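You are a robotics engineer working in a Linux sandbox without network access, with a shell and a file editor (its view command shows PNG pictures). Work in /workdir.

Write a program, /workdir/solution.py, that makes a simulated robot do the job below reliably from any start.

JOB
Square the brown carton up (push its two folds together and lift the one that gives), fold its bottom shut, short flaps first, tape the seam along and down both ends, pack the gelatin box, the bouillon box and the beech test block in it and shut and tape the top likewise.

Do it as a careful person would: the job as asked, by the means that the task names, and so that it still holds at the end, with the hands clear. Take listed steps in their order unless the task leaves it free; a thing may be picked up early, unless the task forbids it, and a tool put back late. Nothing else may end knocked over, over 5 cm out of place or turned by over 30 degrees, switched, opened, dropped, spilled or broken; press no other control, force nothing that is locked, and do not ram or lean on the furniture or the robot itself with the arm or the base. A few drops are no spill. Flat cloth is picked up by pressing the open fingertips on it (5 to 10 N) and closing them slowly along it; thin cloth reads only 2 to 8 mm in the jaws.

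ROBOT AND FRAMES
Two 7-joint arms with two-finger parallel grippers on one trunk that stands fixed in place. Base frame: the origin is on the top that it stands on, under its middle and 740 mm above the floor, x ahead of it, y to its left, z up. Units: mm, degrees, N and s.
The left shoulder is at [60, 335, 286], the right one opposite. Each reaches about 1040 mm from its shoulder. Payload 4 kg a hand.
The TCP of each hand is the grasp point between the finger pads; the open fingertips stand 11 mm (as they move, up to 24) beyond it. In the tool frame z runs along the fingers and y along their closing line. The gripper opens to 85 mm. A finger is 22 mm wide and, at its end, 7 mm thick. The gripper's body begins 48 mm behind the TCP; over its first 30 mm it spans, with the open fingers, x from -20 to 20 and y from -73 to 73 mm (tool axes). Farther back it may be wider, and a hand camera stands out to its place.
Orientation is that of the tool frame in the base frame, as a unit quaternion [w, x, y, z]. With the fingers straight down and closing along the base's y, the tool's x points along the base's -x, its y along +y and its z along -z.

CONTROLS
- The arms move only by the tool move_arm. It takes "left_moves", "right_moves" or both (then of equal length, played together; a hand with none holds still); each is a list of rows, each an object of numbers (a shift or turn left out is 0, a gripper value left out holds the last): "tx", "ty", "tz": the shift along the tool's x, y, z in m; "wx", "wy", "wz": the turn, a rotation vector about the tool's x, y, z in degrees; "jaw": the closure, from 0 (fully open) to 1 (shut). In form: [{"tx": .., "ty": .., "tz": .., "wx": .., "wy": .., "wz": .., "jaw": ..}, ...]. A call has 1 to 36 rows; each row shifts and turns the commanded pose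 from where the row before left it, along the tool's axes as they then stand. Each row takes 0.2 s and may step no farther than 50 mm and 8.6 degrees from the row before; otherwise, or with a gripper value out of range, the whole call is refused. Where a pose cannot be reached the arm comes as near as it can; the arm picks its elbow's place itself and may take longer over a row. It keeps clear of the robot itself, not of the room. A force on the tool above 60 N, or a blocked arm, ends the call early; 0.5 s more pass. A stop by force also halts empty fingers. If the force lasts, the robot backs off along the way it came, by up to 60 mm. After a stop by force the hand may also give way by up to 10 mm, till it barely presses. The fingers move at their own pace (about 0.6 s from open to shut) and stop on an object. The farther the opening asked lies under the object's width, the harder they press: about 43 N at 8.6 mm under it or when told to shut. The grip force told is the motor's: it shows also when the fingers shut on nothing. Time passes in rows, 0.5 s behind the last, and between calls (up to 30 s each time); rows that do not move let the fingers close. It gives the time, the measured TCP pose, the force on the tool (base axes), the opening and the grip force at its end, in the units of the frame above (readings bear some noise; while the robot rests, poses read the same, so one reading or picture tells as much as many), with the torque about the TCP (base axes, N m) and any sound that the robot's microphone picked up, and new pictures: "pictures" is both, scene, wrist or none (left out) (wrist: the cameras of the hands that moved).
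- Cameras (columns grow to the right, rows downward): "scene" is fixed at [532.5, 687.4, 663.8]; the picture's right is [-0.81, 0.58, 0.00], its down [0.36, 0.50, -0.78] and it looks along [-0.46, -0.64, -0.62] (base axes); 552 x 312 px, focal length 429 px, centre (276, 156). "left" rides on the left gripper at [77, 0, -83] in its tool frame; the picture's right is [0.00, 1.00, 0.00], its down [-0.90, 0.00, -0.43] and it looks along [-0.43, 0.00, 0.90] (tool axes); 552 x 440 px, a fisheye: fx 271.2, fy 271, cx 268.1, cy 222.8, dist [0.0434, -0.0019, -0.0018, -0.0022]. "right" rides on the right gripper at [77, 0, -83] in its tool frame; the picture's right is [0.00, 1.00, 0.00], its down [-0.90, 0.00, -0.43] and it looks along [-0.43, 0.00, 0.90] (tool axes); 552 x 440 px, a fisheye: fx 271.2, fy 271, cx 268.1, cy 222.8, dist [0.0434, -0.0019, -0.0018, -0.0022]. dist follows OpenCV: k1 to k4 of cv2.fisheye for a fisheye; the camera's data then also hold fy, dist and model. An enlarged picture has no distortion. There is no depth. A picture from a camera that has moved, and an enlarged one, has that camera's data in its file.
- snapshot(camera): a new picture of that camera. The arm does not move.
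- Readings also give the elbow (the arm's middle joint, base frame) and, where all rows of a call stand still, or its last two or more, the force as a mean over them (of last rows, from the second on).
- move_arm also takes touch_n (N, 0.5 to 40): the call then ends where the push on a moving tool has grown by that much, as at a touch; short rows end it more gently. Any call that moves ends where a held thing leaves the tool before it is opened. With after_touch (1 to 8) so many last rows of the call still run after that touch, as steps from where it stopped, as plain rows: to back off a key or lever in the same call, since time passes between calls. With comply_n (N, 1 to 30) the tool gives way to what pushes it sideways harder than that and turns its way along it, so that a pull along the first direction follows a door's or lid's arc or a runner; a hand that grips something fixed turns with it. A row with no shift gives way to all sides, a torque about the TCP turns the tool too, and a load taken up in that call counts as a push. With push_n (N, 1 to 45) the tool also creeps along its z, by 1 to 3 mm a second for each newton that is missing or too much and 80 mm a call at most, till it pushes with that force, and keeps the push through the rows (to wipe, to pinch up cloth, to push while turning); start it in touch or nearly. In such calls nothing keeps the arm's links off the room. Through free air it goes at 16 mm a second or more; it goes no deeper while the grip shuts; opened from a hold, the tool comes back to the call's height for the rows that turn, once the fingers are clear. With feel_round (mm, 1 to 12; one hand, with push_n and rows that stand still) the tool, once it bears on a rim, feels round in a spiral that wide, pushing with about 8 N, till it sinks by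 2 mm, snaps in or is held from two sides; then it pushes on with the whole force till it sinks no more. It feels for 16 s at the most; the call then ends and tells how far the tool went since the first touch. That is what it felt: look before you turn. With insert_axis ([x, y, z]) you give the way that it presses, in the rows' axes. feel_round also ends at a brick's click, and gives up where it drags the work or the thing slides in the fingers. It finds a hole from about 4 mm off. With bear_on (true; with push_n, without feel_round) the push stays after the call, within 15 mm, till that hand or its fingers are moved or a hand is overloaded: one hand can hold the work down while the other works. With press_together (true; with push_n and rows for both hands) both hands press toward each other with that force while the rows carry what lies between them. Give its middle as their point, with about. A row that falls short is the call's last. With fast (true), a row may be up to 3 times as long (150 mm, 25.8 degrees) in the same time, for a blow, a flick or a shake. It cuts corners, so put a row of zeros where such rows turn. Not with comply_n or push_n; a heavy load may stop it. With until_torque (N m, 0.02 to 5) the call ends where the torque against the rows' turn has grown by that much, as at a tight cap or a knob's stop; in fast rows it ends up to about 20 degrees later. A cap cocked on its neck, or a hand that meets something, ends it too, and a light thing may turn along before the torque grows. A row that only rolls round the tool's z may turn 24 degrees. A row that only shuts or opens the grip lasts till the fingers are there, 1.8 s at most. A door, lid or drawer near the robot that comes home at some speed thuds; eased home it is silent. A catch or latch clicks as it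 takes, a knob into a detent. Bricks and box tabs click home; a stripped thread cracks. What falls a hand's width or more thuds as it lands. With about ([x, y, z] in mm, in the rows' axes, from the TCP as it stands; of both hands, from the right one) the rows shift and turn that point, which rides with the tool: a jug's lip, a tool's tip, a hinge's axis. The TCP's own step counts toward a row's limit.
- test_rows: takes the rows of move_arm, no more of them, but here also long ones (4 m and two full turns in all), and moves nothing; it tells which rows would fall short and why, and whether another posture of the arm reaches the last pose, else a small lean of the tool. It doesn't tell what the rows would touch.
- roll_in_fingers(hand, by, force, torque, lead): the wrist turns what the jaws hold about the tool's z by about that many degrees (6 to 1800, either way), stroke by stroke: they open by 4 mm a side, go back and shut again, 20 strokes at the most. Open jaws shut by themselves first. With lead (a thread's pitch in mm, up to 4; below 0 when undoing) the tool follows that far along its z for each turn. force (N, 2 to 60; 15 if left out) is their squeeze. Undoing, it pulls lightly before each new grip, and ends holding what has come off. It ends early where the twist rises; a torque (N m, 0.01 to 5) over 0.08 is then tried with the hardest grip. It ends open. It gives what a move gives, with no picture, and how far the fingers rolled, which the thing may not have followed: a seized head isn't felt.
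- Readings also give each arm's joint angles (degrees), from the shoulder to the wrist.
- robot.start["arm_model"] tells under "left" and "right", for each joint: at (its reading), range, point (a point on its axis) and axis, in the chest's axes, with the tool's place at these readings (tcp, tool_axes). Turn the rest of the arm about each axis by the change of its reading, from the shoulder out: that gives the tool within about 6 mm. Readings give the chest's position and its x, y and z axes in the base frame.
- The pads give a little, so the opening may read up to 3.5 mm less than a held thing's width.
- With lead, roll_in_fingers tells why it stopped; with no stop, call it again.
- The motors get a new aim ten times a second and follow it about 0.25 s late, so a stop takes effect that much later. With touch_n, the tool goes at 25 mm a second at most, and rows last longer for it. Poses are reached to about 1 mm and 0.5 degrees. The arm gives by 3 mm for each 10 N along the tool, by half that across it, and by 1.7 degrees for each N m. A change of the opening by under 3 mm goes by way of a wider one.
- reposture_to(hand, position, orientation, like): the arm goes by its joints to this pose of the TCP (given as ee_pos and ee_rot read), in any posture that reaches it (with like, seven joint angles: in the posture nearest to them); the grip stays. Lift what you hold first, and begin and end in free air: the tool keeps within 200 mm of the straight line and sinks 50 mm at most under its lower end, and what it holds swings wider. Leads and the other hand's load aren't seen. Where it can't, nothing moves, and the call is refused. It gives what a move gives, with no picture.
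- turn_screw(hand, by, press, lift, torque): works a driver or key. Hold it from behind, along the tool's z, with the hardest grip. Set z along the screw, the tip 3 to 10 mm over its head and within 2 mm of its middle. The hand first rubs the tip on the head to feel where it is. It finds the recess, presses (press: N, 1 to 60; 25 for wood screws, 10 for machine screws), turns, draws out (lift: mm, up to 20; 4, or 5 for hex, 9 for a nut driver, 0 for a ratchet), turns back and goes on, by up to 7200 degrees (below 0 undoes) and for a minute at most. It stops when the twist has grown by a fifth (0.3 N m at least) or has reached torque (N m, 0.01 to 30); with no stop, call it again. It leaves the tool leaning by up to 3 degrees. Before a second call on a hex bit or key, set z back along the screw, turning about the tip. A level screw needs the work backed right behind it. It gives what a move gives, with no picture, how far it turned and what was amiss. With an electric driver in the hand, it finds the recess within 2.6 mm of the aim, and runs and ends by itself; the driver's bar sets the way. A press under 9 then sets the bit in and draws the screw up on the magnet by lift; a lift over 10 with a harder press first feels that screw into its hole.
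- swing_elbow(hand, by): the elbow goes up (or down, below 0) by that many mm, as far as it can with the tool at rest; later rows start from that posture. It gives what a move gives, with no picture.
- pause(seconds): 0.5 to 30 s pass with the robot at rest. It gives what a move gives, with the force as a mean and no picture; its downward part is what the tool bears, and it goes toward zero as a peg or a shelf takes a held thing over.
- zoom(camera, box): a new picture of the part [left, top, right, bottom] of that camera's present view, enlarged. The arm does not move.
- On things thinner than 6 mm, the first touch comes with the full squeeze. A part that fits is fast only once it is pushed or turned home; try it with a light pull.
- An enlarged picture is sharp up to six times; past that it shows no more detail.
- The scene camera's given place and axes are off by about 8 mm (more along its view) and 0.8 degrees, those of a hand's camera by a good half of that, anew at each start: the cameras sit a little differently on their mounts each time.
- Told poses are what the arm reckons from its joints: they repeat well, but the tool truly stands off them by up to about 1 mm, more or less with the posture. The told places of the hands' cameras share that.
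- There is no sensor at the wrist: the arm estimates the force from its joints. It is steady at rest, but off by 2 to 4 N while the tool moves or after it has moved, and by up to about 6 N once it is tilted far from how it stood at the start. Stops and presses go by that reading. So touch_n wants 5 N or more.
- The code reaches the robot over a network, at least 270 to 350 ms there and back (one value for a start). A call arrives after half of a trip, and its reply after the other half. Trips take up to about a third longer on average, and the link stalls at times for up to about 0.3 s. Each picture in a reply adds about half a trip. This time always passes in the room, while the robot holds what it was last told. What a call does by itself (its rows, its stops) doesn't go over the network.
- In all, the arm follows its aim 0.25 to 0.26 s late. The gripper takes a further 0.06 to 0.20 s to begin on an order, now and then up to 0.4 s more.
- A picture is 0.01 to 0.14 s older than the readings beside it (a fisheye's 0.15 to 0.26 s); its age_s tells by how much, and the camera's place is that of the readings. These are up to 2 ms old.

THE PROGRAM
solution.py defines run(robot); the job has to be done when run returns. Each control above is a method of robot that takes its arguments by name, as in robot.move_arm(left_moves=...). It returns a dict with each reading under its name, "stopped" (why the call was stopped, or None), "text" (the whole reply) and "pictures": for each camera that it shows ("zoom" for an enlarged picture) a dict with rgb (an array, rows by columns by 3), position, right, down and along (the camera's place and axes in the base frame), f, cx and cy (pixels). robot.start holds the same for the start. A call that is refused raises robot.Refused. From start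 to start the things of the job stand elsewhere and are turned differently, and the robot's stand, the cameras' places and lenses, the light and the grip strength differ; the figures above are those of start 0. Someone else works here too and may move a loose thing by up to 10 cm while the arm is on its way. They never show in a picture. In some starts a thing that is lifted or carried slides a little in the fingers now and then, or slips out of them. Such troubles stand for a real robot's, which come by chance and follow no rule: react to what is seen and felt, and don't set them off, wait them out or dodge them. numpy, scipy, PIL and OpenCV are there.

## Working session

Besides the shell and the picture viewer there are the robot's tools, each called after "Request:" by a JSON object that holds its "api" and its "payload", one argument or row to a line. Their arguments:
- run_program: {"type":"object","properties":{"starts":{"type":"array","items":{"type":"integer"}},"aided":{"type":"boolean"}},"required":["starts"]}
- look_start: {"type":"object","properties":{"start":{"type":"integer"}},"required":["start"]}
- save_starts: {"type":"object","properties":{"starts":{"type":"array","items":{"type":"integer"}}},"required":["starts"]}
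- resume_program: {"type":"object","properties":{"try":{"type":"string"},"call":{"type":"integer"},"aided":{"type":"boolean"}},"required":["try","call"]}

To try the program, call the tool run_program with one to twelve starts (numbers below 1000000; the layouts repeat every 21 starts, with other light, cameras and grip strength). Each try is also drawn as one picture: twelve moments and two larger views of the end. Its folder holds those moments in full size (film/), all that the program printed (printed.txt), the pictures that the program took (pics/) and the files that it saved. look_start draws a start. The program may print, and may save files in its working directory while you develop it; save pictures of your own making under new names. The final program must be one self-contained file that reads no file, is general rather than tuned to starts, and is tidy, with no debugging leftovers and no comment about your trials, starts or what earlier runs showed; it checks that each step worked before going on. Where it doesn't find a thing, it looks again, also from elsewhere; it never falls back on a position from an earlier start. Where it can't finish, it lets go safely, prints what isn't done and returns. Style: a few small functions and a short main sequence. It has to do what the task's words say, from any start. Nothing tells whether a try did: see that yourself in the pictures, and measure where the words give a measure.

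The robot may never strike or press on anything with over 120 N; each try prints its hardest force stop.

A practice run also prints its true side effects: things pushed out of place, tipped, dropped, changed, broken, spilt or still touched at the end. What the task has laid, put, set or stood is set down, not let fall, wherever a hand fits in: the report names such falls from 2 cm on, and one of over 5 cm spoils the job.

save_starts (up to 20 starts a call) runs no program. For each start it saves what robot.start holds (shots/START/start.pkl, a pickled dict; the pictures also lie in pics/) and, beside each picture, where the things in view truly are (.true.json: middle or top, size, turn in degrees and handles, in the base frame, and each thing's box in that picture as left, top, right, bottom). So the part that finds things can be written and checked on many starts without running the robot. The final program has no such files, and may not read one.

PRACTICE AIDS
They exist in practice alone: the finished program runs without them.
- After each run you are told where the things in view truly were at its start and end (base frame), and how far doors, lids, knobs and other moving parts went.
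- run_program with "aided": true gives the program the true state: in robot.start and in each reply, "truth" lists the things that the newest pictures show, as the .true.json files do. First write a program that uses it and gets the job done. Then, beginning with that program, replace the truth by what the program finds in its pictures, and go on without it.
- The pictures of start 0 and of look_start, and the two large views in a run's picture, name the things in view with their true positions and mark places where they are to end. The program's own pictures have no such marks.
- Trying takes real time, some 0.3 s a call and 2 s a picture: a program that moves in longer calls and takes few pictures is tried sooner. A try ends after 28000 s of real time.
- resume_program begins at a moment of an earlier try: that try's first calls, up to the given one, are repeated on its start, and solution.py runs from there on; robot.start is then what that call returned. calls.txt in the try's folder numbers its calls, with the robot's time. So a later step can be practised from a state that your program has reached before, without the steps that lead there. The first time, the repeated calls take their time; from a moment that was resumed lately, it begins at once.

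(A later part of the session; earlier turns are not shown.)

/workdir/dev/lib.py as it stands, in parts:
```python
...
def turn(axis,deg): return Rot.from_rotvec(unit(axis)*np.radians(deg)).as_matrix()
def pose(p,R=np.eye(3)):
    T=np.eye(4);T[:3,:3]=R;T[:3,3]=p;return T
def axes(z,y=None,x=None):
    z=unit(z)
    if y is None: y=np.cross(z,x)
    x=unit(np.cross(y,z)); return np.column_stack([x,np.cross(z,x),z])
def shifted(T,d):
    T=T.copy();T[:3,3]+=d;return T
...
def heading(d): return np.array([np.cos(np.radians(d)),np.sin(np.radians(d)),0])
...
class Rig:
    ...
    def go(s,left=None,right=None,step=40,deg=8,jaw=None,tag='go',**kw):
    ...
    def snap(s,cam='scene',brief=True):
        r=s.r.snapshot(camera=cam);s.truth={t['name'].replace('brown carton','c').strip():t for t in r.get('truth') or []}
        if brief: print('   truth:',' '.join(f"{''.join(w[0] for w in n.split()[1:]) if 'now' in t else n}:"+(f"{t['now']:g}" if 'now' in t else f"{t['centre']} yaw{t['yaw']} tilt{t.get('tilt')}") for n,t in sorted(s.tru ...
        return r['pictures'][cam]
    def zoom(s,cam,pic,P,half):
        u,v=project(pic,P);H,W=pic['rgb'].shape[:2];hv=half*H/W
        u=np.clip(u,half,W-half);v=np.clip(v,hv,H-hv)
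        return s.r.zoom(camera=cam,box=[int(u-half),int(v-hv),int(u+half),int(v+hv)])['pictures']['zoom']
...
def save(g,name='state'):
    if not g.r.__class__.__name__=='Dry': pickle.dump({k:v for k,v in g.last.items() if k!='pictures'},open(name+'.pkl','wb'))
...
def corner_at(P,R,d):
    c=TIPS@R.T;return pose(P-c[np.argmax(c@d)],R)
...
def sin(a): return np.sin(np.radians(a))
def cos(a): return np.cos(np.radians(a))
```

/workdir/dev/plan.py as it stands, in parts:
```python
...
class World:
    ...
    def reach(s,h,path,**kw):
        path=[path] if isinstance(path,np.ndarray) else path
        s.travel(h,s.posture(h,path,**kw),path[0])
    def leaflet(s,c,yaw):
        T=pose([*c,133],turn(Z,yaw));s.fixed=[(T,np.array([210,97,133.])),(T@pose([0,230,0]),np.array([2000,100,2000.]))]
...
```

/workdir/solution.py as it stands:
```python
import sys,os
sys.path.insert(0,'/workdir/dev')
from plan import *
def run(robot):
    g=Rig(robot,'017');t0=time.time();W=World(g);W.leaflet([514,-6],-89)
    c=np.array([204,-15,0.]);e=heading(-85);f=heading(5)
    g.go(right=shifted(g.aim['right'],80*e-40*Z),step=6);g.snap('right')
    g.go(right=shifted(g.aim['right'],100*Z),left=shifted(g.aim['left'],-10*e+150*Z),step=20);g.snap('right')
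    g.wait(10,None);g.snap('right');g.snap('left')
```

```bash
cd /workdir; cat runs/018*/solution.py | tail -n +5; cat runs/018*/calls.txt | tail -n +20| tr '\n' ';'; cut -c1-150 runs/018*/printed.txt | head -8
```

```text
    g=Rig(robot,'017');t0=time.time();W=World(g);W.leaflet([514,-6],-89)
    c=np.array([204,-15,0.]);e=heading(-85);f=heading(5)
    def side(P,out,lean,depth,fw):
        z=-Z*cos(lean)-out*sin(lean);R=axes(z,x=out)
        R=axes(z*cos(fw)-f*sin(fw),x=R[:,0])
        return pose(P-R@[-11,0,22-depth],R)
    L=lambda a,p:side(c-(110+4*sin(a)-p)*e+(5+max(0,a-50)/3)*(Z-e*max(0,-cos(a)/sin(a))),-e,max(0,a-50)*0.7,0,32)
    fold=lambda a:c+110*e+150*(cos(a)*e+sin(a)*Z)+4*Z+4*(sin(a)*e-cos(a)*Z)
    R=lambda a,p:side(fold(a)-p*e,e,min(a/4,10),min(3+a/4,14),32)
    def arc(a0,a1,p0,p1):
        A=list(zip(np.linspace(a0,a1,10),np.linspace(p0,p1,10)))
        g.go(left=[L(*a) for a in A],right=[R(*a) for a in A]);g.snap('right')
    g.go(right=shifted(g.aim['right'],70*e-30*Z),step=8);g.snap('right')
    g.wait(10,None);g.snap('right')
    g.go(left=L(45,0),right=R(40,-3),step=8)
    arc(45,90,0,0)
    L=lambda a,p:side(c-(110+4*sin(a)-p)*e+18*(Z-e*max(0,-cos(a)/sin(a))),-e,a-62,0,32+(a-90)*0.8)
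    R=lambda a,p:side(fold(a)-p*e,e,10-(a-90)*0.5,14,32)
    arc(90,125,0,0)
    A=np.linspace(125,50,20)
    g.go(right=[R(a,-2) for a in A]);g.snap('right')
    g.wait(10,None);g.snap('right')
    print(time.time()-t0)
20 40.9 s move_arm;21 41.2 s snapshot;22 43.8 s move_arm;23 44.1 s snapshot;24 50.1 s pause;25 50.4 s snapshot;26 53.4 s move_arm;27 53.8 s snapshot;28 64.8 s pause;29 65.1 s snapshot;30 67.3 s move_arm;31 70.1 s move_arm;32 70.4 s snapshot;33 73.4 s move_arm;34 73.7 s snapshot;35 78.7 s move_arm;36 79.0 s snapshot;37 90.0 s pause;38 90.4 s snapshot;go t=53 r p=[ 228.9 -269.2  148. ] err=[-1.6  0.5 -0.8],0.1 F=[ 2.3  1.6 -2. ] w=0.0 q=[-131  -41 -110  122  -29   81  -40]
   truth: c:[202.0, -11.0, 2.0] yaw-86.0 tilt0 bbf:0 fbf:0 lbf:0 rbf:-0 btf:0 ftf:0.1 ltf:0 rtf:-0 bw:146 lw:34 rw:34
   truth: c:[202.0, -11.0, 2.0] yaw-86.0 tilt0 bbf:0 fbf:0 lbf:0 rbf:-0 btf:0 ftf:0.1 ltf:0 rtf:-0 bw:146 lw:34 rw:34
go t=67 l p=[205.1 109.6  23.7] err=[0.3 0.2 0. ],0.2 F=[-0.1  1.2  0.1] w=0.0 q=[  32   44   -2  121  -26   44 -105]
go t=67 r p=[ 228.8 -256.1  101.2] err=[-1.1  0.2 -1.8],0.2 F=[ 0.   0.7 -1.7] w=0.0 q=[-133  -47 -115  125  -36   76  -37]
go t=70 l p=[204.  117.6  29.7] err=[-0.1 -0.4  0.1],0.3 F=[ 0.8 -0.7 -1.3] w=0.0 q=[ -2  49 -22 133 -38  29 -65]
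go t=70 r p=[ 217.9 -139.5  157.5] err=[-1.3  0.7 -1.3],0.3 F=[-0.9 -0.8 -1.3] w=0.0 q=[-112  -41 -113  117  -39   88  -60]
   truth: c:[202.0, -14.0, 2.0] yaw-86.0 tilt0 bbf:0 fbf:0 lbf:0 rbf:-0 btf:0 ftf:0.1 ltf:0 rtf:-0 bw:151.6 lw:28.4 rw:28.4
```

```bash
cd /workdir; python3 - <<'E'
import json,glob
for s in range(21):
    D={}
    for f in glob.glob(f'/workdir/shots/{s}/pics/*.true.json'):
        d=json.load(open(f))
        for t in (d if isinstance(d,list) else d.get('things',d)): D[t['name']]=t
    out=[]
    for n in('brown carton','gelatin box','bouillon box','beech test block','red tape gun','carton leaflet'):
        t=D.get(n);out.append(f"{n.split()[-1][:3] if 'box' not in n else n[:3]}:"+(f"{t['centre'][0]:.0f},{t['centre'][1]:.0f}/{t['yaw']:.0f}" if t else '-'))
    print(s,*out,[n for n in D if not any(k in n for k in('carton','gelatin','bouillon','beech','tape gun'))])
E
cat dev/topview.py
```

```text
0 car:142,80/90 gel:57,-193/-5 bou:163,-244/6 blo:262,-197/138 gun:- lea:- []
1 car:142,80/90 gel:6,-207/13 bou:242,-248/-101 blo:165,-89/-133 gun:- lea:- []
2 car:164,-35/-85 gel:317,240/72 bou:62,139/95 blo:119,230/38 gun:- lea:514,-6/-89 []
3 car:44,157/135 gel:281,-80/-57 bou:110,-178/50 blo:321,47/-176 gun:- lea:- []
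4 car:44,157/135 gel:106,-141/-169 bou:255,-91/54 blo:347,49/-17 gun:- lea:- []
5 car:44,157/135 gel:94,-118/-138 bou:330,-13/152 blo:222,10/-60 gun:- lea:- []
6 car:142,80/90 gel:50,-135/-3 bou:192,-244/-69 blo:163,-70/-13 gun:- lea:- []
7 car:44,157/135 gel:79,-136/-146 bou:189,43/-66 blo:326,57/140 gun:- lea:- []
8 car:44,157/135 gel:130,-167/44 bou:168,11/-40 blo:233,-69/69 gun:- lea:- []
9 car:161,107/100 gel:69,-103/-72 bou:207,-64/19 blo:209,-168/39 gun:- lea:- []
10 car:44,157/135 gel:100,-170/27 bou:196,-2/80 blo:302,76/50 gun:- lea:- []
11 car:142,80/90 gel:-5,-224/-79 bou:128,-230/30 blo:217,-94/-16 gun:- lea:- []
12 car:99,123/123 gel:85,-157/148 bou:300,-28/61 blo:194,-123/129 gun:- lea:- []
13 car:44,157/135 gel:83,-147/171 bou:156,-78/109 blo:344,2/-120 gun:- lea:- []
14 car:- gel:201,306/56 bou:180,178/1 blo:13,237/-160 gun:- lea:484,3/-98 ['blue drive gear']
15 car:142,80/90 gel:152,-93/-51 bou:252,-159/101 blo:145,-243/4 gun:- lea:- []
16 car:140,23/86 gel:- bou:110,-172/-171 blo:253,-210/-85 gun:- lea:- []
17 car:44,157/135 gel:98,-120/-146 bou:217,15/35 blo:313,72/-79 gun:- lea:- []
18 car:44,157/135 gel:133,-175/8 bou:279,-71/-33 blo:132,-54/53 gun:- lea:- []
19 car:28,149/140 gel:92,-200/-104 bou:175,42/169 blo:331,-95/170 gun:- lea:- []
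20 car:- gel:- bou:- blo:- gun:- lea:- []
import pickle,json,numpy as np,cv2
from PIL import Image
def proj(p,P):
    d=P-np.array(p['position']); x=d@p['right'];y=d@p['down'];z=d@p['along']
    return np.stack([p['cx']+p['f']*x/z,p['cy']+p['f']*y/z],-1)
tiles=[]
for s in [1,6,11,2,14,7,8,13,9,12,16,19]:
    d=pickle.load(open(f'shots/{s}/start.pkl','rb'));p=d['pictures']['scene']
    sc=3.6
    X,Y=np.meshgrid(np.arange(750,-750,-sc),np.arange(1000,-900,-sc),indexing='ij')
    uv=proj(p,np.stack([X,Y,0*X+5],-1)).astype(np.float32)
    im=cv2.remap(p['rgb'],uv[...,0],uv[...,1],cv2.INTER_LINEAR)
    f=lambda x,y:(int((1000-y)/sc),int((750-x)/sc))
    for g in range(-800,1001,200):
        cv2.line(im,f(g,1000),f(g,-900),(90,90,90),1);cv2.line(im,f(750,g),f(-750,g),(90,90,90),1)
    for c in [(60,330),(60,-330),(0,0)]: cv2.circle(im,f(*c),int(46/sc),(255,0,0),1)
    cv2.putText(im,str(s),(5,20),0,0.7,(255,255,0),2)
    tiles.append(im)
M=np.vstack([np.hstack(tiles[i:i+3]) for i in range(0,12,3)])
Image.fromarray(M).save('/tmp/top.png')
```

```bash
cd /workdir; sed -i 's/\[1,6,11,2,14,7,8,13,9,12,16,19\]/[1,11,2,14,7,9]/; s/range(0,12,3)/range(0,6,3)/' dev/topview.py; python3 dev/topview.py
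```

```text
(no output)
```

View /tmp/top.png

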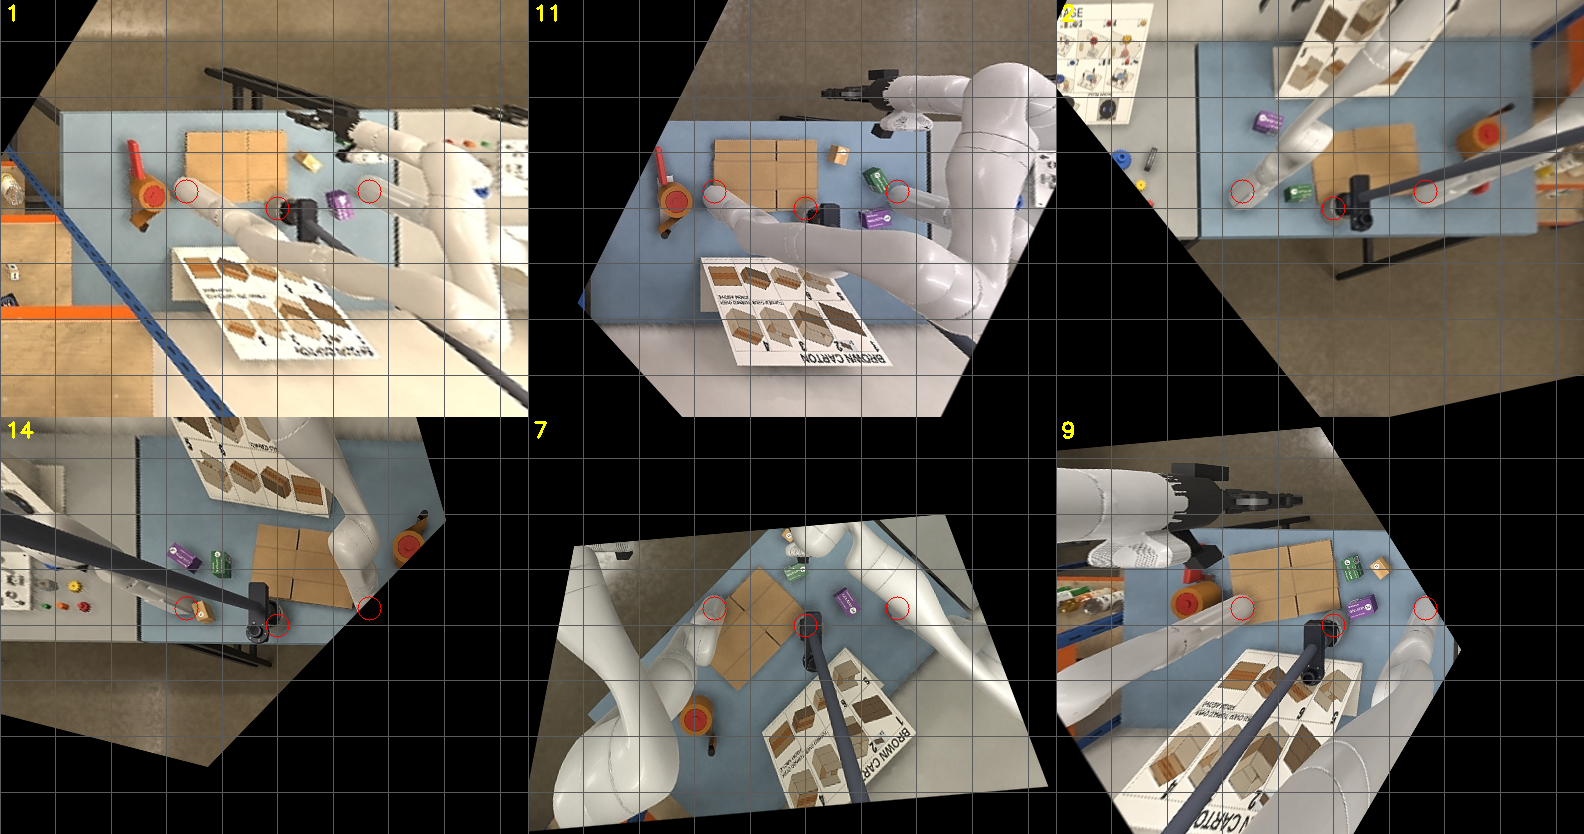

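```bash
cd /workdir; cat runs/016*/solution.py | tail -n +5;  cut -c1-150 runs/016*/printed.txt | tail -14; cat runs/010*/solution.py | tail -n +5 | head -30
```

```text
    g=Rig(robot);t0=time.time();W=World(g);W.leaflet([514,-6],-89)
    c=np.array([164,-35,0.]);e=heading(-85);f=heading(5)
    def side(P,out,lean,depth,fw):
        z=-Z*cos(lean)-out*sin(lean);R=axes(z,x=out)
        R=axes(z*cos(fw)-f*sin(fw),x=R[:,0])
        return pose(P-R@[-11,0,22-depth],R)
    L=lambda a:side(c-110*e+(5+max(0,a-30)/4)*Z,-e,max(0,a-30)/2,0,32)
    fold=lambda a,r=150:c+110*e+r*(cos(a)*e+sin(a)*Z)+2*Z
    R=lambda a,r=147:side(fold(a,r),e,min(a/2,20),min(3+a/4,14),32)
    g.aim={'left':L(0),'right':R(2.5)}
    c=c+40*X+20*Y
    g.go(left=L(0),right=R(2.5),step=8);g.snap('right')
    g.go(left=shifted(L(0),12*e),right=shifted(R(2.5),-12*e),step=3)
    g.go(right=shifted(g.aim['right'],22*Z),step=3);g.snap('right')
    g.go(right=shifted(g.aim['right'],22*Z-5*e),step=3);g.snap('right')
    print(time.time()-t0)
go t=25 l p=[204.3 107.8  23.6] err=[-0.8  1.2 -0.1],0.4 F=[-0.7  4.8  2.3] w=0.0 q=[  32   44   -2  121  -26   44 -105]
go t=25 r p=[ 236.6 -282.9   23.3] err=[-0.5 -1.6 -0.5],0.4 F=[ 1.4 -3.6 -1.7] w=0.0 q=[-133  -60 -119  125  -45   67  -36]
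   truth: c:[203.0, -13.0, 2.0] yaw-85.0 tilt0 bbf:0 fbf:0 lbf:0 rbf:-0 btf:0 ftf:0 ltf:0 rtf:-0 bw:178 lw:2 rw:2
go t=27 l p=[202.4 107.5  23.5] err=[-3.7 12.9 -0.2],1.8 F=[-1.3 28.5  4.1] w=0.0 q=[  34   44   -2  120  -25   46 -107]
go t=27 r p=[ 238.4 -281.7   23.6] err=[  2.4 -12.3  -0.2],1.9 F=[  3.8 -28.   -0.8] w=0.0 q=[-132  -60 -119  125  -45   66  -38]
go t=29 r p=[ 237.9 -279.7   45.1] err=[  1.9 -10.3  -0.7],1.9 F=[  2.4 -27.3  -0.7] w=0.0 q=[-130  -58 -116  125  -42   69  -39]
   truth: c:[202.0, -13.0, 2.0] yaw-84.0 tilt0 bbf:0 fbf:0 lbf:0 rbf:-0 btf:0 ftf:0 ltf:0 rtf:-0 bw:169.7 lw:10.3 rw:10.3
go t=32 r p=[ 237.3 -274.4   68.3] err=[  1.7 -10.    0.5],1.8 F=[  3.4 -24.    2.7] w=0.0 q=[-128  -55 -114  124  -39   72  -41]
   truth: c:[202.0, -14.0, 2.0] yaw-84.0 tilt0 bbf:0 fbf:0 lbf:0 rbf:-0 btf:0 ftf:0 ltf:0 rtf:-0 bw:160.6 lw:19.5 rw:19.5
39.03358864784241
    g=Rig(robot);t0=time.time();W=World(g);W.leaflet([514,-6],-89)
    c=np.array([164,-35,0.]);e=heading(-85);f=heading(5)
    g.go(left=g.aim['left'],right=g.aim['right'],jaw=1)
    def side(P,out,lean,depth,fw):
        z=-Z*np.cos(np.radians(lean))-out*np.sin(np.radians(lean));R=axes(z,x=out)
        R=axes(z*np.cos(np.radians(fw))-f*np.sin(np.radians(fw)),x=R[:,0])
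        return pose(P-R@[-11,0,22-depth],R)
    L=lambda a:side(c-110*e+(5+max(0,a-30)/4)*Z,-e,max(0,a-30)/2,0,32)
    L1=L(0);L0=shifted(L1,-12*e)
    fold=lambda a,r=150:c+110*e+r*(np.cos(np.radians(a))*e+np.sin(np.radians(a))*Z)+2*Z
    R=lambda a,r=147:side(fold(a,r),e,min(a/2,20),min(3+a/4,14),32)
    R0=shifted(R(2.5),14*e)
    W.reach('left',[shifted(L0,80*Z),L0],other=False)
    W.reach('right',[shifted(R0,100*Z),R0,R(45),R(90)])
    g.go(left=L0,right=R0,step=20)
    g.go(left=L1,right=R(2.5),step=3)
    g.snap('right');g.snap('left');save(g)
    for a0,a1 in((3,10),(10,30),(30,60),(60,90)):
        g.go(left=[L(a) for a in np.linspace(a0,a1,10)],right=[R(a) for a in np.linspace(a0,a1,10)]);g.snap('left')
    print(time.time()-t0)
```

```bash
cd /workdir; cat > dev/steps.py <<'E'
from plan import *
def side(P,out,f,lean,depth,fw):
    z=-Z*cos(lean)-out*sin(lean);R=axes(z,x=out)
    R=axes(z*cos(fw)-f*sin(fw),x=R[:,0])
    return pose(P-R@[-11,0,22-depth],R)
E
cat > solution.py <<'E'
import sys,os
sys.path.insert(0,'/workdir/dev')
from steps import *
def run(robot):
    g=Rig(robot);t0=time.time();W=World(g);W.leaflet([-250,160],90)
    c0=np.array([142,80,0.]);c=np.array([205,-10,0.]);e=Y;f=X
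    g.go(left=g.aim['left'],right=g.aim['right'],jaw={'left':1,'right':0},tag=None)
    D=lambda c,z:pose(c+75*e+z*Z,axes(-Z,x=-e))
    W.reach('right',[D(c0,100),D(c0,20),D(c,20)])
    g.go(right=D(c0,30),tag=None);g.go(right=D(c0,10),step=2,touch_n=6);z=g.aim['right'][2,3]
    g.go(right=D(c0,z-1));g.go(right=D(c,z-1),step=10);g.go(right=D(c,80),tag=None);g.snap('right')
    t=g.truth.get('c')
    if t: c=np.array([*t['centre'][:2],0]);e=heading(t['yaw']);f=heading(t['yaw']-90)
    if np.hypot(c[0]-205,c[1]+10)>20: return
    g.go(right=D(c,100),jaw=1,tag=None)
    L=lambda a,p:side(c-(110+4*sin(a)-p)*e+(5+max(0,a-50)/5)*(Z-e*max(0,-cos(a)/sin(a))),-e,f,max(0,a-50)*0.7,0,32+max(0,a-50)*0.25)
    fold=lambda a:c+110*e+150*(cos(a)*e+sin(a)*Z)+4*Z+4*(sin(a)*e-cos(a)*Z)
    R=lambda a,p:side(fold(a)-(p-14*max(0,-cos(a)/sin(a)))*e,e,f,min(a/4,10),min(3+a/4,14),32)
    R0=side(c+257*e+8.4*Z,e,f,1,3.6,32)
    W.reach('right',[shifted(L(1,-12),80*Z),L(1,0),L(90,0),L(130,0)],other=False)
    W.reach('left',[shifted(R0,80*Z+15*e),R0,R(45,0),R(90,0),R(130,0)])
    g.go(right=L(1,-12),left=shifted(R0,15*e),step=20,tag=None)
    g.go(right=L(1,12),left=shifted(R0,-12*e),step=3)
    g.go(left=[shifted(R0,22*Z-12*e),shifted(R0,44*Z-17*e)],step=3);g.snap('left')
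    g.go(right=L(20,3),left=R(20,3),step=3,tag=None)
    def arc(a0,a1,p0,p1):
        A=list(zip(np.linspace(a0,a1,10),np.linspace(p0,p1,10)))
        g.go(right=[L(*a) for a in A],left=[R(*a) for a in A]);g.snap('left')
    arc(20,55,3,0);arc(55,90,0,0);arc(90,110,0,0);arc(110,130,0,0)
    g.go(left=[R(a,-3) for a in np.linspace(130,30,20)],tag=None);g.snap('left')
    g.go(right=shifted(g.aim['right'],-40*e+30*Z),left=shifted(g.aim['left'],40*e+60*Z),tag=None);g.snap('left')
    print(time.time()-t0)
E
python3 dev/dry.py 0 | cut -c1-170 | grep -v truth
```

```text
posture right (array([  57.8,   43.8,  -37.5,   93.2, -148.6,  -53.9,  -16.5]), 26, 75)
travel 4 hops 16s t=17 r p=[142. 155. 100.] err=[0. 0. 0.],0.0 F=[0. 0. 0.] w=85.0 q=[  58   44  -37   93 -149  -54  -17] 
go t=21 r p=[142. 155.  10.] err=[0. 0. 0.],0.0 F=[0. 0. 0.] w=85.0 q=[  61   52  -32   96 -142  -43  -21] 
go t=22 r p=[142. 155.   9.] err=[0. 0. 0.],0.0 F=[0. 0. 0.] w=85.0 q=[  61   52  -32   96 -142  -43  -21] 
go t=25 r p=[205.  65.   9.] err=[0. 0. 0.],0.0 F=[0. 0. 0.] w=85.0 q=[  49   47  -30  111 -139  -34  -17] 
posture right (array([  37.5,   31.9,   10.3,  120.2,  -22.7,   59.9, -100.4]), 23, 74)
travel 2 hops 8s t=35 r p=[ 216.7 -143.1  103.7] err=[0. 0. 0.],0.0 F=[0. 0. 0.] w=0.0 q=[  38   32   10  120  -23   60 -100] 
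posture left (array([-128.6,  -47.2, -111.5,  127.3,  -33.8,   72.8,  -45.9]), 16, 69)
travel 1 hops 4s t=39 l p=[214.8 273.3 103.8] err=[0. 0. 0.],0.0 F=[0. 0. 0.] w=0.0 q=[-129  -47 -112  127  -34   73  -46] 
go t=43 l p=[214.8 246.3  23.8] err=[ 0. -0.  0.],0.0 F=[0. 0. 0.] w=0.0 q=[-131  -57 -123  128  -47   66  -43] 
go t=43 r p=[ 216.7 -119.1   23.7] err=[-0.  0.  0.],0.0 F=[0. 0. 0.] w=0.0 q=[ 38  44   7 119 -29  49 -97] 
go t=47 l p=[214.8 241.3  67.8] err=[ 0. -0.  0.],0.0 F=[0. 0. 0.] w=0.0 q=[-127  -51 -117  127  -41   70  -48] 
go t=52 l p=[209.2 201.3 129.3] err=[ 0. -0.  0.],0.0 F=[0. 0. 0.] w=0.0 q=[-124  -41 -115  126  -37   79  -51] 
go t=52 r p=[ 217.1 -135.4   23.7] err=[-0.  0.  0.],0.0 F=[0. 0. 0.] w=0.0 q=[ 32  44   5 121 -29  48 -90] 
go t=55 l p=[209.2 116.  158.8] err=[ 0. -0.  0.],0.0 F=[0. 0. 0.] w=0.0 q=[-111  -39 -115  119  -42   86  -67] 
go t=55 r p=[ 219.7 -141.4   22.3] err=[-0.  0.  0.],0.0 F=[0. 0. 0.] w=0.0 q=[  9  54  -5 120 -33  52 -61] 
go t=57 l p=[209.2  69.6 151.1] err=[ 0. -0.  0.],0.0 F=[0. 0. 0.] w=0.0 q=[-107  -41 -117  115  -47   87  -72] 
go t=57 r p=[ 221.1 -148.2   20.8] err=[-0.  0.  0.],0.0 F=[0. 0. 0.] w=0.0 q=[  0  61  -9 115 -30  59 -49] 
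go t=60 l p=[209.2  30.4 126.2] err=[ 0. -0.  0.],0.0 F=[0. 0. 0.] w=0.0 q=[-106  -46 -120  112  -53   87  -75] 
go t=60 r p=[ 222.3 -158.1   19.5] err=[-0.  0.  0.],0.0 F=[0. 0. 0.] w=0.0 q=[ -7  70 -11 109 -26  67 -39] 
1.211083173751831
```

```bash
cd /workdir; python3 - <<'E'
s=open('solution.py').read()
i=s.index("    arc(20,55,3,0)")
s=s[:i]+'''    arc(20,55,3,0)
    g.go(right=[shifted(g.aim['right'],-15*e+40*Z),shifted(g.aim['right'],-15*e+80*Z+150*f)],left=[R(a,0) for a in np.linspace(55,55,2)],tag=None) if 0 else None
    arc(55,85,0,0)
    g.go(left=[R(a,0) for a in np.linspace(85,22,12)],tag=None);g.snap('left')
    Rp=axes(-Z*cos(55)-f*sin(55),x=Z);pin=corner_at(c-20*e+108*f+4*Z,Rp,-Z)
    g.go(right=[shifted(g.aim['right'],80*Z),shifted(g.aim['right'],80*Z+150*f)],tag=None)
    W.loose['c']=(pose(c+60*e+45*Z),np.array([127,175,45.]))
    W.reach('right',[shifted(pin,60*f+50*Z),pin])
    g.go(right=[shifted(pin,8*Z)],step=15,tag=None);g.go(right=shifted(pin,-7*Z),step=3);g.snap('right')
    Rr=R(90,0)[:3,:3]
    def R2(a):
        n=sin(a)*e-cos(a)*Z
        return corner_at(c+110*e+132*(cos(a)*e+sin(a)*Z)+4*Z+4*n,Rr,-n)
    g.go(left=[R(a,0) for a in np.linspace(22,88,12)]);g.snap('right')
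    a0=95
    for a1 in (120,140,160):
        g.go(left=[R2(a) for a in np.linspace(95,a1,12)]);g.snap('right')
        g.go(left=[R2(a) for a in np.linspace(a1,95,8)]+[R(a,-2) for a in np.linspace(88,35,8)],tag=None);g.snap('right')
        if a1<160: g.go(left=[R(a,0) for a in np.linspace(35,88,8)],tag=None)
    print(time.time()-t0)
'''
s=s.replace(",L(90,0),L(130,0)]",",L(85,0)]")
s='\n'.join(l for l in s.split('\n') if 'if 0 else None' not in l)
open('solution.py','w').write(s)
E
python3 dev/dry.py 0 | cut -c1-170 | grep -v truth | tail -11
```

```text
go t=52 r p=[ 217.1 -135.4   23.7] err=[-0.  0.  0.],0.0 F=[0. 0. 0.] w=0.0 q=[ 32  44   5 121 -29  48 -90] 
go t=55 l p=[209.2 129.1 157.9] err=[ 0. -0.  0.],0.0 F=[0. 0. 0.] w=0.0 q=[-112  -38 -114  120  -41   85  -65] 
go t=55 r p=[ 219.4 -140.9   22.6] err=[-0. -0.  0.],0.0 F=[0. 0. 0.] w=0.0 q=[ 11  52  -4 121 -33  51 -64] 
posture right (array([ 13.5,  74.4, -36.2,  55.1,   2.7, 102.1, 139. ]), 15, 104)
travel 2 hops 8s t=68 r p=[386.1 -35.   76.6] err=[0. 0. 0.],0.0 F=[0. 0. 0.] w=0.0 q=[ 14  74 -36  55   3 102 139] 
go t=71 r p=[326.1 -35.   19.6] err=[0. 0. 0.],0.0 F=[0. 0. 0.] w=0.0 q=[ 13  75 -36  69   3  87 139] 
go t=75 l p=[209.2 121.2 158.5] err=[ 0. -0.  0.],0.0 F=[0. 0. 0.] w=0.0 q=[-111  -39 -114  119  -42   86  -66] 
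go t=78 l p=[213.3  52.2 140.8] err=[ 0. -0. -0.],0.0 F=[0. 0. 0.] w=0.0 q=[-107  -43 -119  113  -50   87  -74] 
go t=87 l p=[213.3  16.2 112.4] err=[ 0.  0. -0.],0.0 F=[0. 0. 0.] w=0.0 q=[-106  -48 -122  110  -55   87  -76] 
go t=97 l p=[213.3  -7.9  73.4] err=[ 0.  0. -0.],0.0 F=[0. 0. 0.] w=0.0 q=[-106  -54 -125  108  -60   85  -76] 
1.722273349761963
```

Request:
{"api": "run_program", "payload": {
  "starts": [0],
  "aided": true
}}

```text
start 0: the program ran to its end; ended at 115 s after 48 calls; force stops 2, the hardest at 78 N; side effects: loan carton right is still touched; loan carton front bottom is still touched; picture: runs/024_start0/film.png
truly, at the start (base frame, mm): brown carton middle [142.0, 80.0, 2.0], turned 90.0 degrees; gelatin box middle [57.0, -193.0, 15.0], turned -5.0 degrees; brown carton inside top [187.0, 80.0, 79.0], turned 90.0 degrees; bouillon box middle [163.0, -244.0, 16.0], turned 6.0 degrees; beech test block middle [262.0, -197.0, 18.0], turned 138.0 degrees; brown carton front bottom flap middle [231.0, 80.0, 2.0], turned to 0.0 degrees (shut 90.0, open 0.0); brown carton back bottom flap middle [231.0, 230.0, 11.0], turned to 0.0 degrees (shut 90.0, open 0.0); brown carton left bottom flap middle [227.0, 45.0, 8.0], turned to 0.0 degrees (shut 90.0, open 0.0); brown carton right bottom flap middle [227.0, 265.0, 4.0], turned to -0.0 degrees (shut 90.0, open 0.0)
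truly, at the end (base frame, mm): brown carton middle [199.0, -33.0, 2.0], turned 95.0 degrees; gelatin box middle [56.0, -202.0, 15.0], turned -12.0 degrees; brown carton front bottom flap middle [288.0, -26.0, 2.0], turned to -0.0 degrees (shut 90.0, open 0.0); brown carton right wall middle [194.0, 27.0, 60.0], turned to 132.2 degrees (shut 90.0, open 0.0); brown carton right bottom flap middle [279.0, 34.0, 60.0], turned to -0.0 degrees (shut 90.0, open 0.0); brown carton right top flap middle [110.0, 20.0, 60.0], turned to -0.0 degrees (shut 90.0, open 0.0); brown carton back bottom flap middle [296.0, -127.0, 116.0], turned to 0.1 degrees (shut 90.0, open 0.0); brown carton back wall middle [208.0, -134.0, 116.0], turned to 47.8 degrees (shut 90.0, open 0.0); brown carton front top flap middle [111.0, -41.0, 2.0], turned to 0.2 degrees (shut 90.0, open 0.0); brown carton left bottom flap middle [298.0, -188.0, 58.0], turned to 0.0 degrees (shut 90.0, open 0.0); brown carton back top flap middle [119.0, -142.0, 116.0], turned to 0.0 degrees (shut 90.0, open 0.0); brown carton left wall middle [213.0, -195.0, 58.0], turned to 132.2 degrees (shut 90.0, open 0.0)
truly, parts that move: brown carton front bottom flap turns from 90 (shut) to 0 (open) degrees: 0 at the start, -0.1 to 0.2 on the way, -0 at the end; brown carton back bottom flap turns from 90 (shut) to 0 (open) degrees: 0 at the start, 0 to 0.1 on the way, 0.1 at the end; brown carton left bottom flap turns from 90 (shut) to 0 (open) degrees: 0 at the start, 0 to 0 on the way, 0 at the end; brown carton right bottom flap turns from 90 (shut) to 0 (open) degrees: -0 at the start, -0 to -0 on the way, -0 at the end; brown carton left wall turns from 90 (shut) to 0 (open) degrees: 2 at the start, 2 to 135 on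 the way, 132.2 at the end; brown carton back wall turns from 90 (shut) to 0 (open) degrees: 178 at the start, 45 to 178 on the way, 47.8 at the end; brown carton right wall turns from 90 (shut) to 0 (open) degrees: 2 at the start, 2 to 135 on the way, 132.2 at the end; brown carton left top flap turns from 90 (shut) to 0 (open) degrees: 0 at the start, 0 to 1.3 on the way, 1.3 at the end
 l p=[198.8 138.3 158.2] err=[-1.   0.2  0.3],0.3 F=[-1.6  2.  -0.5] w=0.0 q=[-110  -39 -110  122  -41   86  -62]
go t=61 r p=[ 215.1 -132.5   23.8] err=[ 0.5 -0.9  1.2],0.1 F=[ 2.6 -3.7  3.2] w=0.0 q=[ 12  52  -6 120 -32  50 -67]
   truth: c:[194.0, -3.0, 13.0] yaw93.0 tilt2 bbf:0.1 fbf:0.1 lbf:0 rbf:-0 btf:0 ftf:0 ltf:0 rtf:-0 bw:97.3 lw:82.7 rw:82.7
   truth: c:[197.0, -3.0, 2.0] yaw91.0 tilt0 bbf:0.1 fbf:0.2 lbf:0 rbf:-0 btf:0 ftf:0.1 ltf:0 rtf:-0 bw:150.5 lw:29.6 rw:29.5
posture right (array([ 15.2,  74.7, -36.4,  54.5,   2.5, 102.2, 138.5]), 15, 104)
travel 2 hops 13s t=80 r p=[379.5 -23.3  76.6] err=[-0.  -0.5 -0. ],0.2 F=[ 2.9  1.6 -1.1] w=0.0 q=[ 15  75 -38  54   3 102 138]
go t=84 r p=[319.8 -24.   25.6] err=[ 0.3 -0.1  6. ],0.4 F=[ 3.6 -1.5 13.7] w=0.0 q=[ 14  76 -38  68   4  88 137]
   truth: c:[197.0, -3.0, 2.0] yaw91.0 tilt0 bbf:0.1 fbf:-0 lbf:0 rbf:-0 btf:0 ftf:0.1 ltf:0 rtf:-0 bw:150.5 lw:29.5 rw:29.5
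go t=88 l p=[198.5 130.5 159.3] err=[-1.4  0.2  0.8],0.3 F=[ 0.8  2.1 -1.1] w=0.0 q=[-109  -39 -110  122  -42   86  -64]
   truth: c:[197.0, -3.0, 2.0] yaw91.0 tilt0 bbf:0.1 fbf:-0.1 lbf:0 rbf:-0 btf:0 ftf:0.1 ltf:0 rtf:-0 bw:92.3 lw:87.7 rw:87.7
go t=92 l p=[204.9  61.6 141.7] err=[-0.3  0.2  0.9],0.2 F=[-0.8  0.6 -0.3] w=0.0 q=[-105  -44 -115  116  -50   88  -72]
   truth: c:[197.0, -3.0, 2.0] yaw91.0 tilt0 bbf:0.1 fbf:-0 lbf:0 rbf:-0 btf:0 ftf:0.1 ltf:0 rtf:-0 bw:61.6 lw:118.4 rw:118.4
   truth: c:[197.0, -3.0, 2.0] yaw91.0 tilt0 bbf:0.1 fbf:-0.1 lbf:0 rbf:-0 btf:0 ftf:0.1 ltf:0 rtf:-0 bw:121 lw:59 rw:59
go t=102 l p=[204.6  29.  117.9] err=[-1.3  3.6  5.5],0.3 F=[-2.6 13.2 14.2] w=0.0 q=[-104  -48 -118  113  -55   88  -73]
   truth: c:[197.0, -4.0, 2.0] yaw92.0 tilt0 bbf:0.1 fbf:-0 lbf:0 rbf:-0 btf:0 ftf:0.1 ltf:0 rtf:-0 bw:45 lw:135 rw:135
   truth: c:[197.0, -4.0, 2.0] yaw92.0 tilt0 bbf:0.1 fbf:-0 lbf:0 rbf:-0 btf:0 ftf:0.1 ltf:0 rtf:-0 bw:98.9 lw:81.1 rw:81.1
go t=113 l p=[204.2  21.  116. ] err=[-2.1 19.7 42.6],2.0 F=[-0.8 -0.5  2.5] w=0.0 q=[-105  -50 -118  111  -56   90  -73] stops so far: 1, the hardest at 78 N stopped in row 12 (left hand): the force on the tool passed its limit at 78 N (the readings are from after the stop); the commanded pose is now the measured one
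   truth: c:[198.0, -15.0, 2.0] yaw94.0 tilt0 bbf:0.1 fbf:-0 lbf:0 rbf:-0 btf:0 ftf:0.1 ltf:0 rtf:-0 bw:45 lw:135 rw:135
   truth: c:[199.0, -33.0, 2.0] yaw95.0 tilt0 bbf:0.1 fbf:-0 lbf:0 rbf:-0 btf:0 ftf:0.2 ltf:1.3 rtf:-0 bw:47.7 lw:132.3 rw:132.3
255.6956126689911
```

```bash
cd /workdir; cat runs/024*/calls.txt | tail -n 10| tr '\n' ';'; cat > solution.py <<'E'
import sys,os
sys.path.insert(0,'/workdir/dev')
from steps import *
def run(robot):
    g=Rig(robot,'024');t0=time.time();W=World(g);W.leaflet([-250,160],90)
    c=np.array([197,-4,0.]);e=heading(92);f=heading(2)
    g.go(right=shifted(g.aim['right'],60*f+50*Z),left=shifted(g.aim['left'],60*f+60*Z),jaw=0.42,tag=None)
    W.loose['c']=(pose(c+12*e+77*Z),np.array([127,125,78.]))
    W.loose['i']=(pose([160,-220,18]),np.array([140,60,18.]))
    P=c-28*f+102*Z
    def hand(s,gap,lean):
        R=axes(-s*e*cos(lean)-f*sin(lean),x=f)
        return pose(P+s*(110+gap)*e-R@[11,0,20.5]+11*f,R)
    def carry(u):
        Q=np.array([215,-4,98.]);R=turn(Z,-2*u)@turn(e,-90*u)
        return pose(P+(Q-P)*u+(45*Z+30*X)*sin(180*u)**0.5,R)@pose(-P)
    U=[0.01,0.03]+list(np.linspace(0.08,0.92,12))+[0.97,0.99,0.999]
    path={h:[carry(u)@hand(s,-4,12*(1-u)) for u in U] for h,s in(('left',1),('right',-1))}
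    W.reach('left',[hand(1,50,12)]+path['left'])
    W.reach('right',[shifted(hand(-1,30,25),30*Z),hand(-1,30,12)]+path['right'])
    g.go(left=hand(1,25,12),right=hand(-1,10,12),tag=None)
    g.go(left=hand(1,-4,12),right=hand(-1,-4,12),step=4);g.snap('left')
    g.go(left=path['left'][:8],right=path['right'][:8]);g.snap('left');g.snap('scene')
    g.go(left=path['left'][8:],right=path['right'][8:]);g.snap('left')
    g.go(left=shifted(g.aim['left'],35*Y),right=shifted(g.aim['right'],-35*Y),step=5);g.snap('left');g.snap('scene')
    print(time.time()-t0)
E
python3 dev/dry.py 024:44 | cut -c1-170 | grep -v truth | tail -14
```

```text
39 99.1 s move_arm;40 102.3 s move_arm;41 102.7 s snapshot;42 106.9 s move_arm;43 107.2 s snapshot;44 109.8 s move_arm;45 113.0 s move_arm;46 113.3 s snapshot;47 114.8 s move_arm;48 115.1 s snapshot;posture left (array([-70.8,  89.3, -28. , 136.2, -13. ,  40.8,  71.6]), 0, 28)
travel 2 hops 8s t=119 l p=[167.2 177.4 102. ] err=[0. 0. 0.],0.0 F=[ 0.8  0.6 -0.5] w=49.3 q=[-71  89 -28 136 -13  41  72] 
posture right (array([-45. ,  76. , -25.9, 129.1, -26.4,  58.2,  77.4]), 2, 49)
travel 2 hops 8s t=127 r p=[ 184.4 -167.8  132. ] err=[0. 0. 0.],0.0 F=[ 4.  -3.  13.7] w=49.3 q=[-45  76 -26 129 -26  58  77] 
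go t=131 l p=[169.  123.4 102. ] err=[ 0. -0.  0.],0.0 F=[ 0.8  0.6 -0.5] w=49.3 q=[-66  98 -33 140 -17  27  72] 
go t=131 r p=[ 178.  -133.1  102. ] err=[-0.  0.  0.],0.0 F=[ 4.  -3.  13.7] w=49.3 q=[-54  88 -26 137 -33  40  89] 
go t=133 l p=[219.5 123.1 146.6] err=[ 0. -0. -0.],0.0 F=[ 0.8  0.6 -0.5] w=49.3 q=[-71  95 -51 145  -7  18  87] 
go t=133 r p=[ 224.3 -132.1  146.6] err=[-0.  0. -0.],0.0 F=[ 4.  -3.  13.7] w=49.3 q=[-65  86 -44 142 -29  27 111] 
go t=136 l p=[216.6 122.5 100.5] err=[0. 0. 0.],0.0 F=[ 0.8  0.6 -0.5] w=49.3 q=[-83 111 -46 140  28  22 110] 
go t=136 r p=[ 216.6 -130.5  100.5] err=[-0.  0. -0.],0.0 F=[ 4.  -3.  13.7] w=49.3 q=[-78 104 -40 140  -2  22 143] 
go t=138 l p=[216.6 157.5 100.5] err=[-0.  0. -0.],0.0 F=[ 0.8  0.6 -0.5] w=49.3 q=[-90 108 -48 137  25  32 111] 
go t=138 r p=[ 216.6 -165.5  100.5] err=[-0. -0. -0.],0.0 F=[ 4.  -3.  13.7] w=49.3 q=[-82  99 -39 137  -2  31 143] 
0.8759477138519287
```

```bash
cd /workdir; python3 - <<'E'
s=open('solution.py').read()
s=s.replace("(45*Z+30*X)","(42*Z+60*X)").replace("    c=np.array([197","    W.fixed.append((pose([0,1220,0]),np.array([2000,500,2000.])))\n    c=np.array([197")
open('solution.py','w').write(s)
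E
python3 dev/dry.py 024:43 | cut -c1-170 | grep -v truth | head -10
```

```text
posture left (array([-14.3,  88.4,  30.3, 137.7, 128.6, -90.6, -37. ]), 3, 28)
travel 4 hops 16s t=124 l p=[167.2 177.4 102. ] err=[0. 0. 0.],0.0 F=[-1.2 -0.9  0.1] w=49.3 q=[-14  88  30 138 129 -91 -37] 
posture right (array([-45. ,  76. , -25.9, 129.1, -26.4,  58.2,  77.4]), 5, 48)
travel 2 hops 8s t=132 r p=[ 184.4 -167.8  132. ] err=[0. 0. 0.],0.0 F=[ 3.7 -3.1 13.3] w=49.3 q=[-45  76 -26 129 -26  58  77] 
go t=136 l p=[169.  123.4 102. ] err=[ 0. -0.  0.],0.0 F=[-1.2 -0.9  0.1] w=49.3 q=[ -8  90  23 142 119 -89 -35] 
go t=136 r p=[ 178.  -133.1  102. ] err=[-0.  0.  0.],0.0 F=[ 3.7 -3.1 13.3] w=49.3 q=[-54  88 -26 137 -33  40  89] 
go t=138 l p=[249.4 123.1 143.6] err=[ 0. -0. -0.],0.0 F=[-1.2 -0.9  0.1] w=49.3 q=[-10  71  19 142 114 -90 -13] 
go t=138 r p=[ 254.2 -132.1  143.6] err=[-0. -0. -0.],0.0 F=[ 3.7 -3.1 13.3] w=49.3 q=[-63  84 -46 138 -31  31 109] 
go t=141 l p=[218.3 122.5 100.4] err=[ 0. -0.  0.],0.0 F=[-1.2 -0.9  0.1] w=49.3 q=[-22  87  11 141 113 -80  48] 
go t=141 r p=[ 218.3 -130.5  100.4] err=[-0. -0. -0.],0.0 F=[ 3.7 -3.1 13.3] w=49.3 q=[-77 103 -40 140  -3  22 144] 
```

Request:
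{"api": "resume_program", "payload": {
  "try": "024_start0",
  "call": 43,
  "aided": true
}}

```text
start 0: the program ran to its end; ended at 145 s after 18 calls; force stops 0; side effects: none; picture: runs/025_start0/film.png
truly, at the start (base frame, mm): brown carton middle [142.0, 80.0, 2.0], turned 90.0 degrees; gelatin box middle [57.0, -193.0, 15.0], turned -5.0 degrees; brown carton inside top [187.0, 80.0, 79.0], turned 90.0 degrees; bouillon box middle [163.0, -244.0, 16.0], turned 6.0 degrees; beech test block middle [262.0, -197.0, 18.0], turned 138.0 degrees; brown carton front bottom flap middle [231.0, 80.0, 2.0], turned to 0.0 degrees (shut 90.0, open 0.0); brown carton back bottom flap middle [231.0, 230.0, 11.0], turned to 0.0 degrees (shut 90.0, open 0.0); brown carton left bottom flap middle [227.0, 45.0, 8.0], turned to 0.0 degrees (shut 90.0, open 0.0); brown carton right bottom flap middle [227.0, 265.0, 4.0], turned to -0.0 degrees (shut 90.0, open 0.0)
truly, at the end (base frame, mm): brown carton middle [319.0, -5.0, 127.0], turned 90.0 degrees; gelatin box middle [57.0, -193.0, 15.0], turned -5.0 degrees; brown carton inside top [242.0, -6.0, 171.0], turned 90.0 degrees; bouillon box middle [163.0, -244.0, 16.0], turned 6.0 degrees; brown carton right wall middle [241.0, 107.0, 127.0], turned to 88.7 degrees (shut 90.0, open 0.0); brown carton left wall middle [243.0, -116.0, 127.0], turned to 88.7 degrees (shut 90.0, open 0.0); brown carton left top flap middle [243.0, -116.0, 42.0], turned to 0.0 degrees (shut 90.0, open 0.0); brown carton right top flap middle [242.0, 107.0, 42.0], turned to -0.0 degrees (shut 90.0, open 0.0); brown carton right bottom flap middle [242.0, 107.0, 211.0], turned to -0.0 degrees (shut 90.0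, open 0.0); brown carton left bottom flap middle [243.0, -116.0, 211.0], turned to 0.0 degrees (shut 90.0, open 0.0); brown carton back wall middle [166.0, -4.0, 127.0], turned to 91.3 degrees (shut 90.0, open 0.0); brown carton back top flap middle [166.0, -4.0, 38.0], turned to 0.0 degrees (shut 90.0, open 0.0); brown carton front top flap middle [319.0, -5.0, 38.0], turned to 1.1 degrees (shut 90.0, open 0.0); brown carton back bottom flap middle [166.0, -4.0, 215.0], turned to 0.1 degrees (shut 90.0, open 0.0); brown carton front bottom flap middle [319.0, -5.0, 215.0], turned to 0.0 degrees (shut 90.0, open 0.0); red tape gun middle [98.0, 501.0, 29.0], turned -170.0 degrees
truly, parts that move: brown carton front bottom flap turns from 90 (shut) to 0 (open) degrees: 0 at the start, -0.1 to 0.2 on the way, 0 at the end; brown carton back bottom flap turns from 90 (shut) to 0 (open) degrees: 0 at the start, 0 to 0.1 on the way, 0.1 at the end; brown carton left bottom flap turns from 90 (shut) to 0 (open) degrees: 0 at the start, 0 to 0 on the way, 0 at the end; brown carton right bottom flap turns from 90 (shut) to 0 (open) degrees: -0 at the start, -0 to -0 on the way, -0 at the end; brown carton left wall turns from 90 (shut) to 0 (open) degrees: 2 at the start, 2 to 135 on the way, 88.7 at the end; brown carton back wall turns from 90 (shut) to 0 (open) degrees: 178 at the start, 45 to 178 on the way, 91.3 at the end; brown carton right wall turns from 90 (shut) to 0 (open) degrees: 2 at the start, 2 to 135 on the way, 88.7 at the end; brown carton left top flap turns from 90 (shut) to 0 (open) degrees: 0 at the start, 0 to 0 on the way, 0 at the end
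posture left (array([-14.3,  88.4,  30.3, 137.7, 128.6, -90.6, -37. ]), 3, 28)
hop off [-80.3  12.9 -43.6 128.1  44.6  -3.  -46. ] [-80.1  13.  -43.6 128.   40.2  -2.8 -41.7]
travel 4 hops 14s t=123 l p=[166.9 177.4 102. ] err=[-0.3 -0.   0. ],0.1 F=[-0.1  0.6  1. ] w=49.6 q=[-16  88  28 138 129 -88 -39]
posture right (array([-45. ,  76. , -25.9, 129.1, -26.4,  58.2,  77.4]), 5, 48)
travel 2 hops 8s t=132 r p=[ 184.2 -167.4  132.2] err=[-0.2  0.4  0.2],0.0 F=[ 3.2 -0.5 -0.2] w=49.6 q=[-45  76 -26 129 -27  58  78]
go t=135 l p=[169.9 131.2 101.8] err=[ 0.9  7.8 -0.2],0.3 F=[-3.2 24.4  4.8] w=51.7 q=[-11  89  22 141 120 -87 -37]
go t=135 r p=[ 179.5 -139.2  101.3] err=[ 1.5 -6.1 -0.7],0.4 F=[  4.  -20.1   0.6] w=50.7 q=[-54  88 -25 136 -32  41  89]
   truth: c:[199.0, -3.0, 2.0] yaw92.0 tilt0 bbf:0.1 fbf:0 lbf:0 rbf:-0 btf:0 ftf:0.1 ltf:0 rtf:-0 bw:89.9 lw:90.1 rw:90.1
go t=138 l p=[250.8 130.6 142.3] err=[ 1.4  7.5 -1.3],0.3 F=[-1.  19.6  1.7] w=50.7 q=[-13  70  17 141 115 -88 -15]
go t=138 r p=[ 257.3 -138.7  141.5] err=[ 3.1 -6.6 -2.1],0.5 F=[  0.3 -20.5  -2.5] w=50.7 q=[-64  84 -46 137 -30  32 108]
   truth: c:[341.0, -3.0, 83.0] yaw91.0 tilt41 bbf:0.1 fbf:0 lbf:0 rbf:-0 btf:0 ftf:1.7 ltf:0 rtf:-0 bw:90.4 lw:89.6 rw:89.6
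   truth: c:[341.0, -3.0, 83.0] yaw91.0 tilt41 bbf:0.1 fbf:0 lbf:0 rbf:-0 btf:0 ftf:1.6 ltf:0 rtf:-0 bw:90.4 lw:89.6 rw:89.6
go t=142 l p=[219.4 130.1  98.8] err=[ 1.1  7.6 -1.6],0.1 F=[-0.7 22.4  1.1] w=50.7 q=[-25  86  10 141 114 -78  46]
go t=142 r p=[ 220.4 -137.4   98.6] err=[ 2.1 -6.9 -1.8],0.5 F=[  2.7 -22.2  -2.2] w=50.7 q=[-78 103 -40 139  -3  24 144]
   truth: c:[321.0, -4.0, 127.0] yaw91.0 tilt90 bbf:0.1 fbf:0 lbf:0 rbf:-0 btf:0 ftf:1.1 ltf:0 rtf:-0 bw:90.5 lw:89.5 rw:89.5
go t=144 l p=[218.5 133.2 100.9] err=[  0.2 -24.3   0.5],0.2 F=[-0.4  2.6  2. ] w=49.6 q=[-25  86  10 140 115 -78  46] stopped in row 4 (left hand): the held thing left the tool; the commanded pose is now the measured one
go t=144 r p=[ 218.2 -141.7  100.2] err=[-0.1 23.8 -0.2],0.1 F=[ 3.  -2.3 -1.4] w=49.6 q=[-79 102 -40 139  -3  25 144] stopped in row 4 (left hand): the held thing left the tool; the commanded pose is now the measured one
   truth: c:[319.0, -5.0, 127.0] yaw90.0 tilt90 bbf:0.1 fbf:0 lbf:0 rbf:-0 btf:0 ftf:1.1 ltf:0 rtf:-0 bw:91.3 lw:88.7 rw:88.7
   truth: c:[319.0, -5.0, 127.0] yaw90.0 tilt90 bbf:0.1 fbf:0 lbf:0 rbf:-0 btf:0 ftf:1.1 ltf:0 rtf:-0 bw:91.3 lw:88.7 rw:88.7
69.56986975669861
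```

```bash
cd /workdir; python3 - <<'E'
from PIL import Image
import glob
fs=sorted(glob.glob('runs/007*/pics/*zoom.png'))+sorted(glob.glob('runs/008*/pics/*zoom.png'))
M=Image.new('RGB',(4*380,2*380))
for i,f in enumerate(fs):
    im=Image.open(f);im.thumbnail((380,380));M.paste(im,(i%4*380,i//4*380))
M.save('/tmp/s.png')
E
```

```text
(no output)
```

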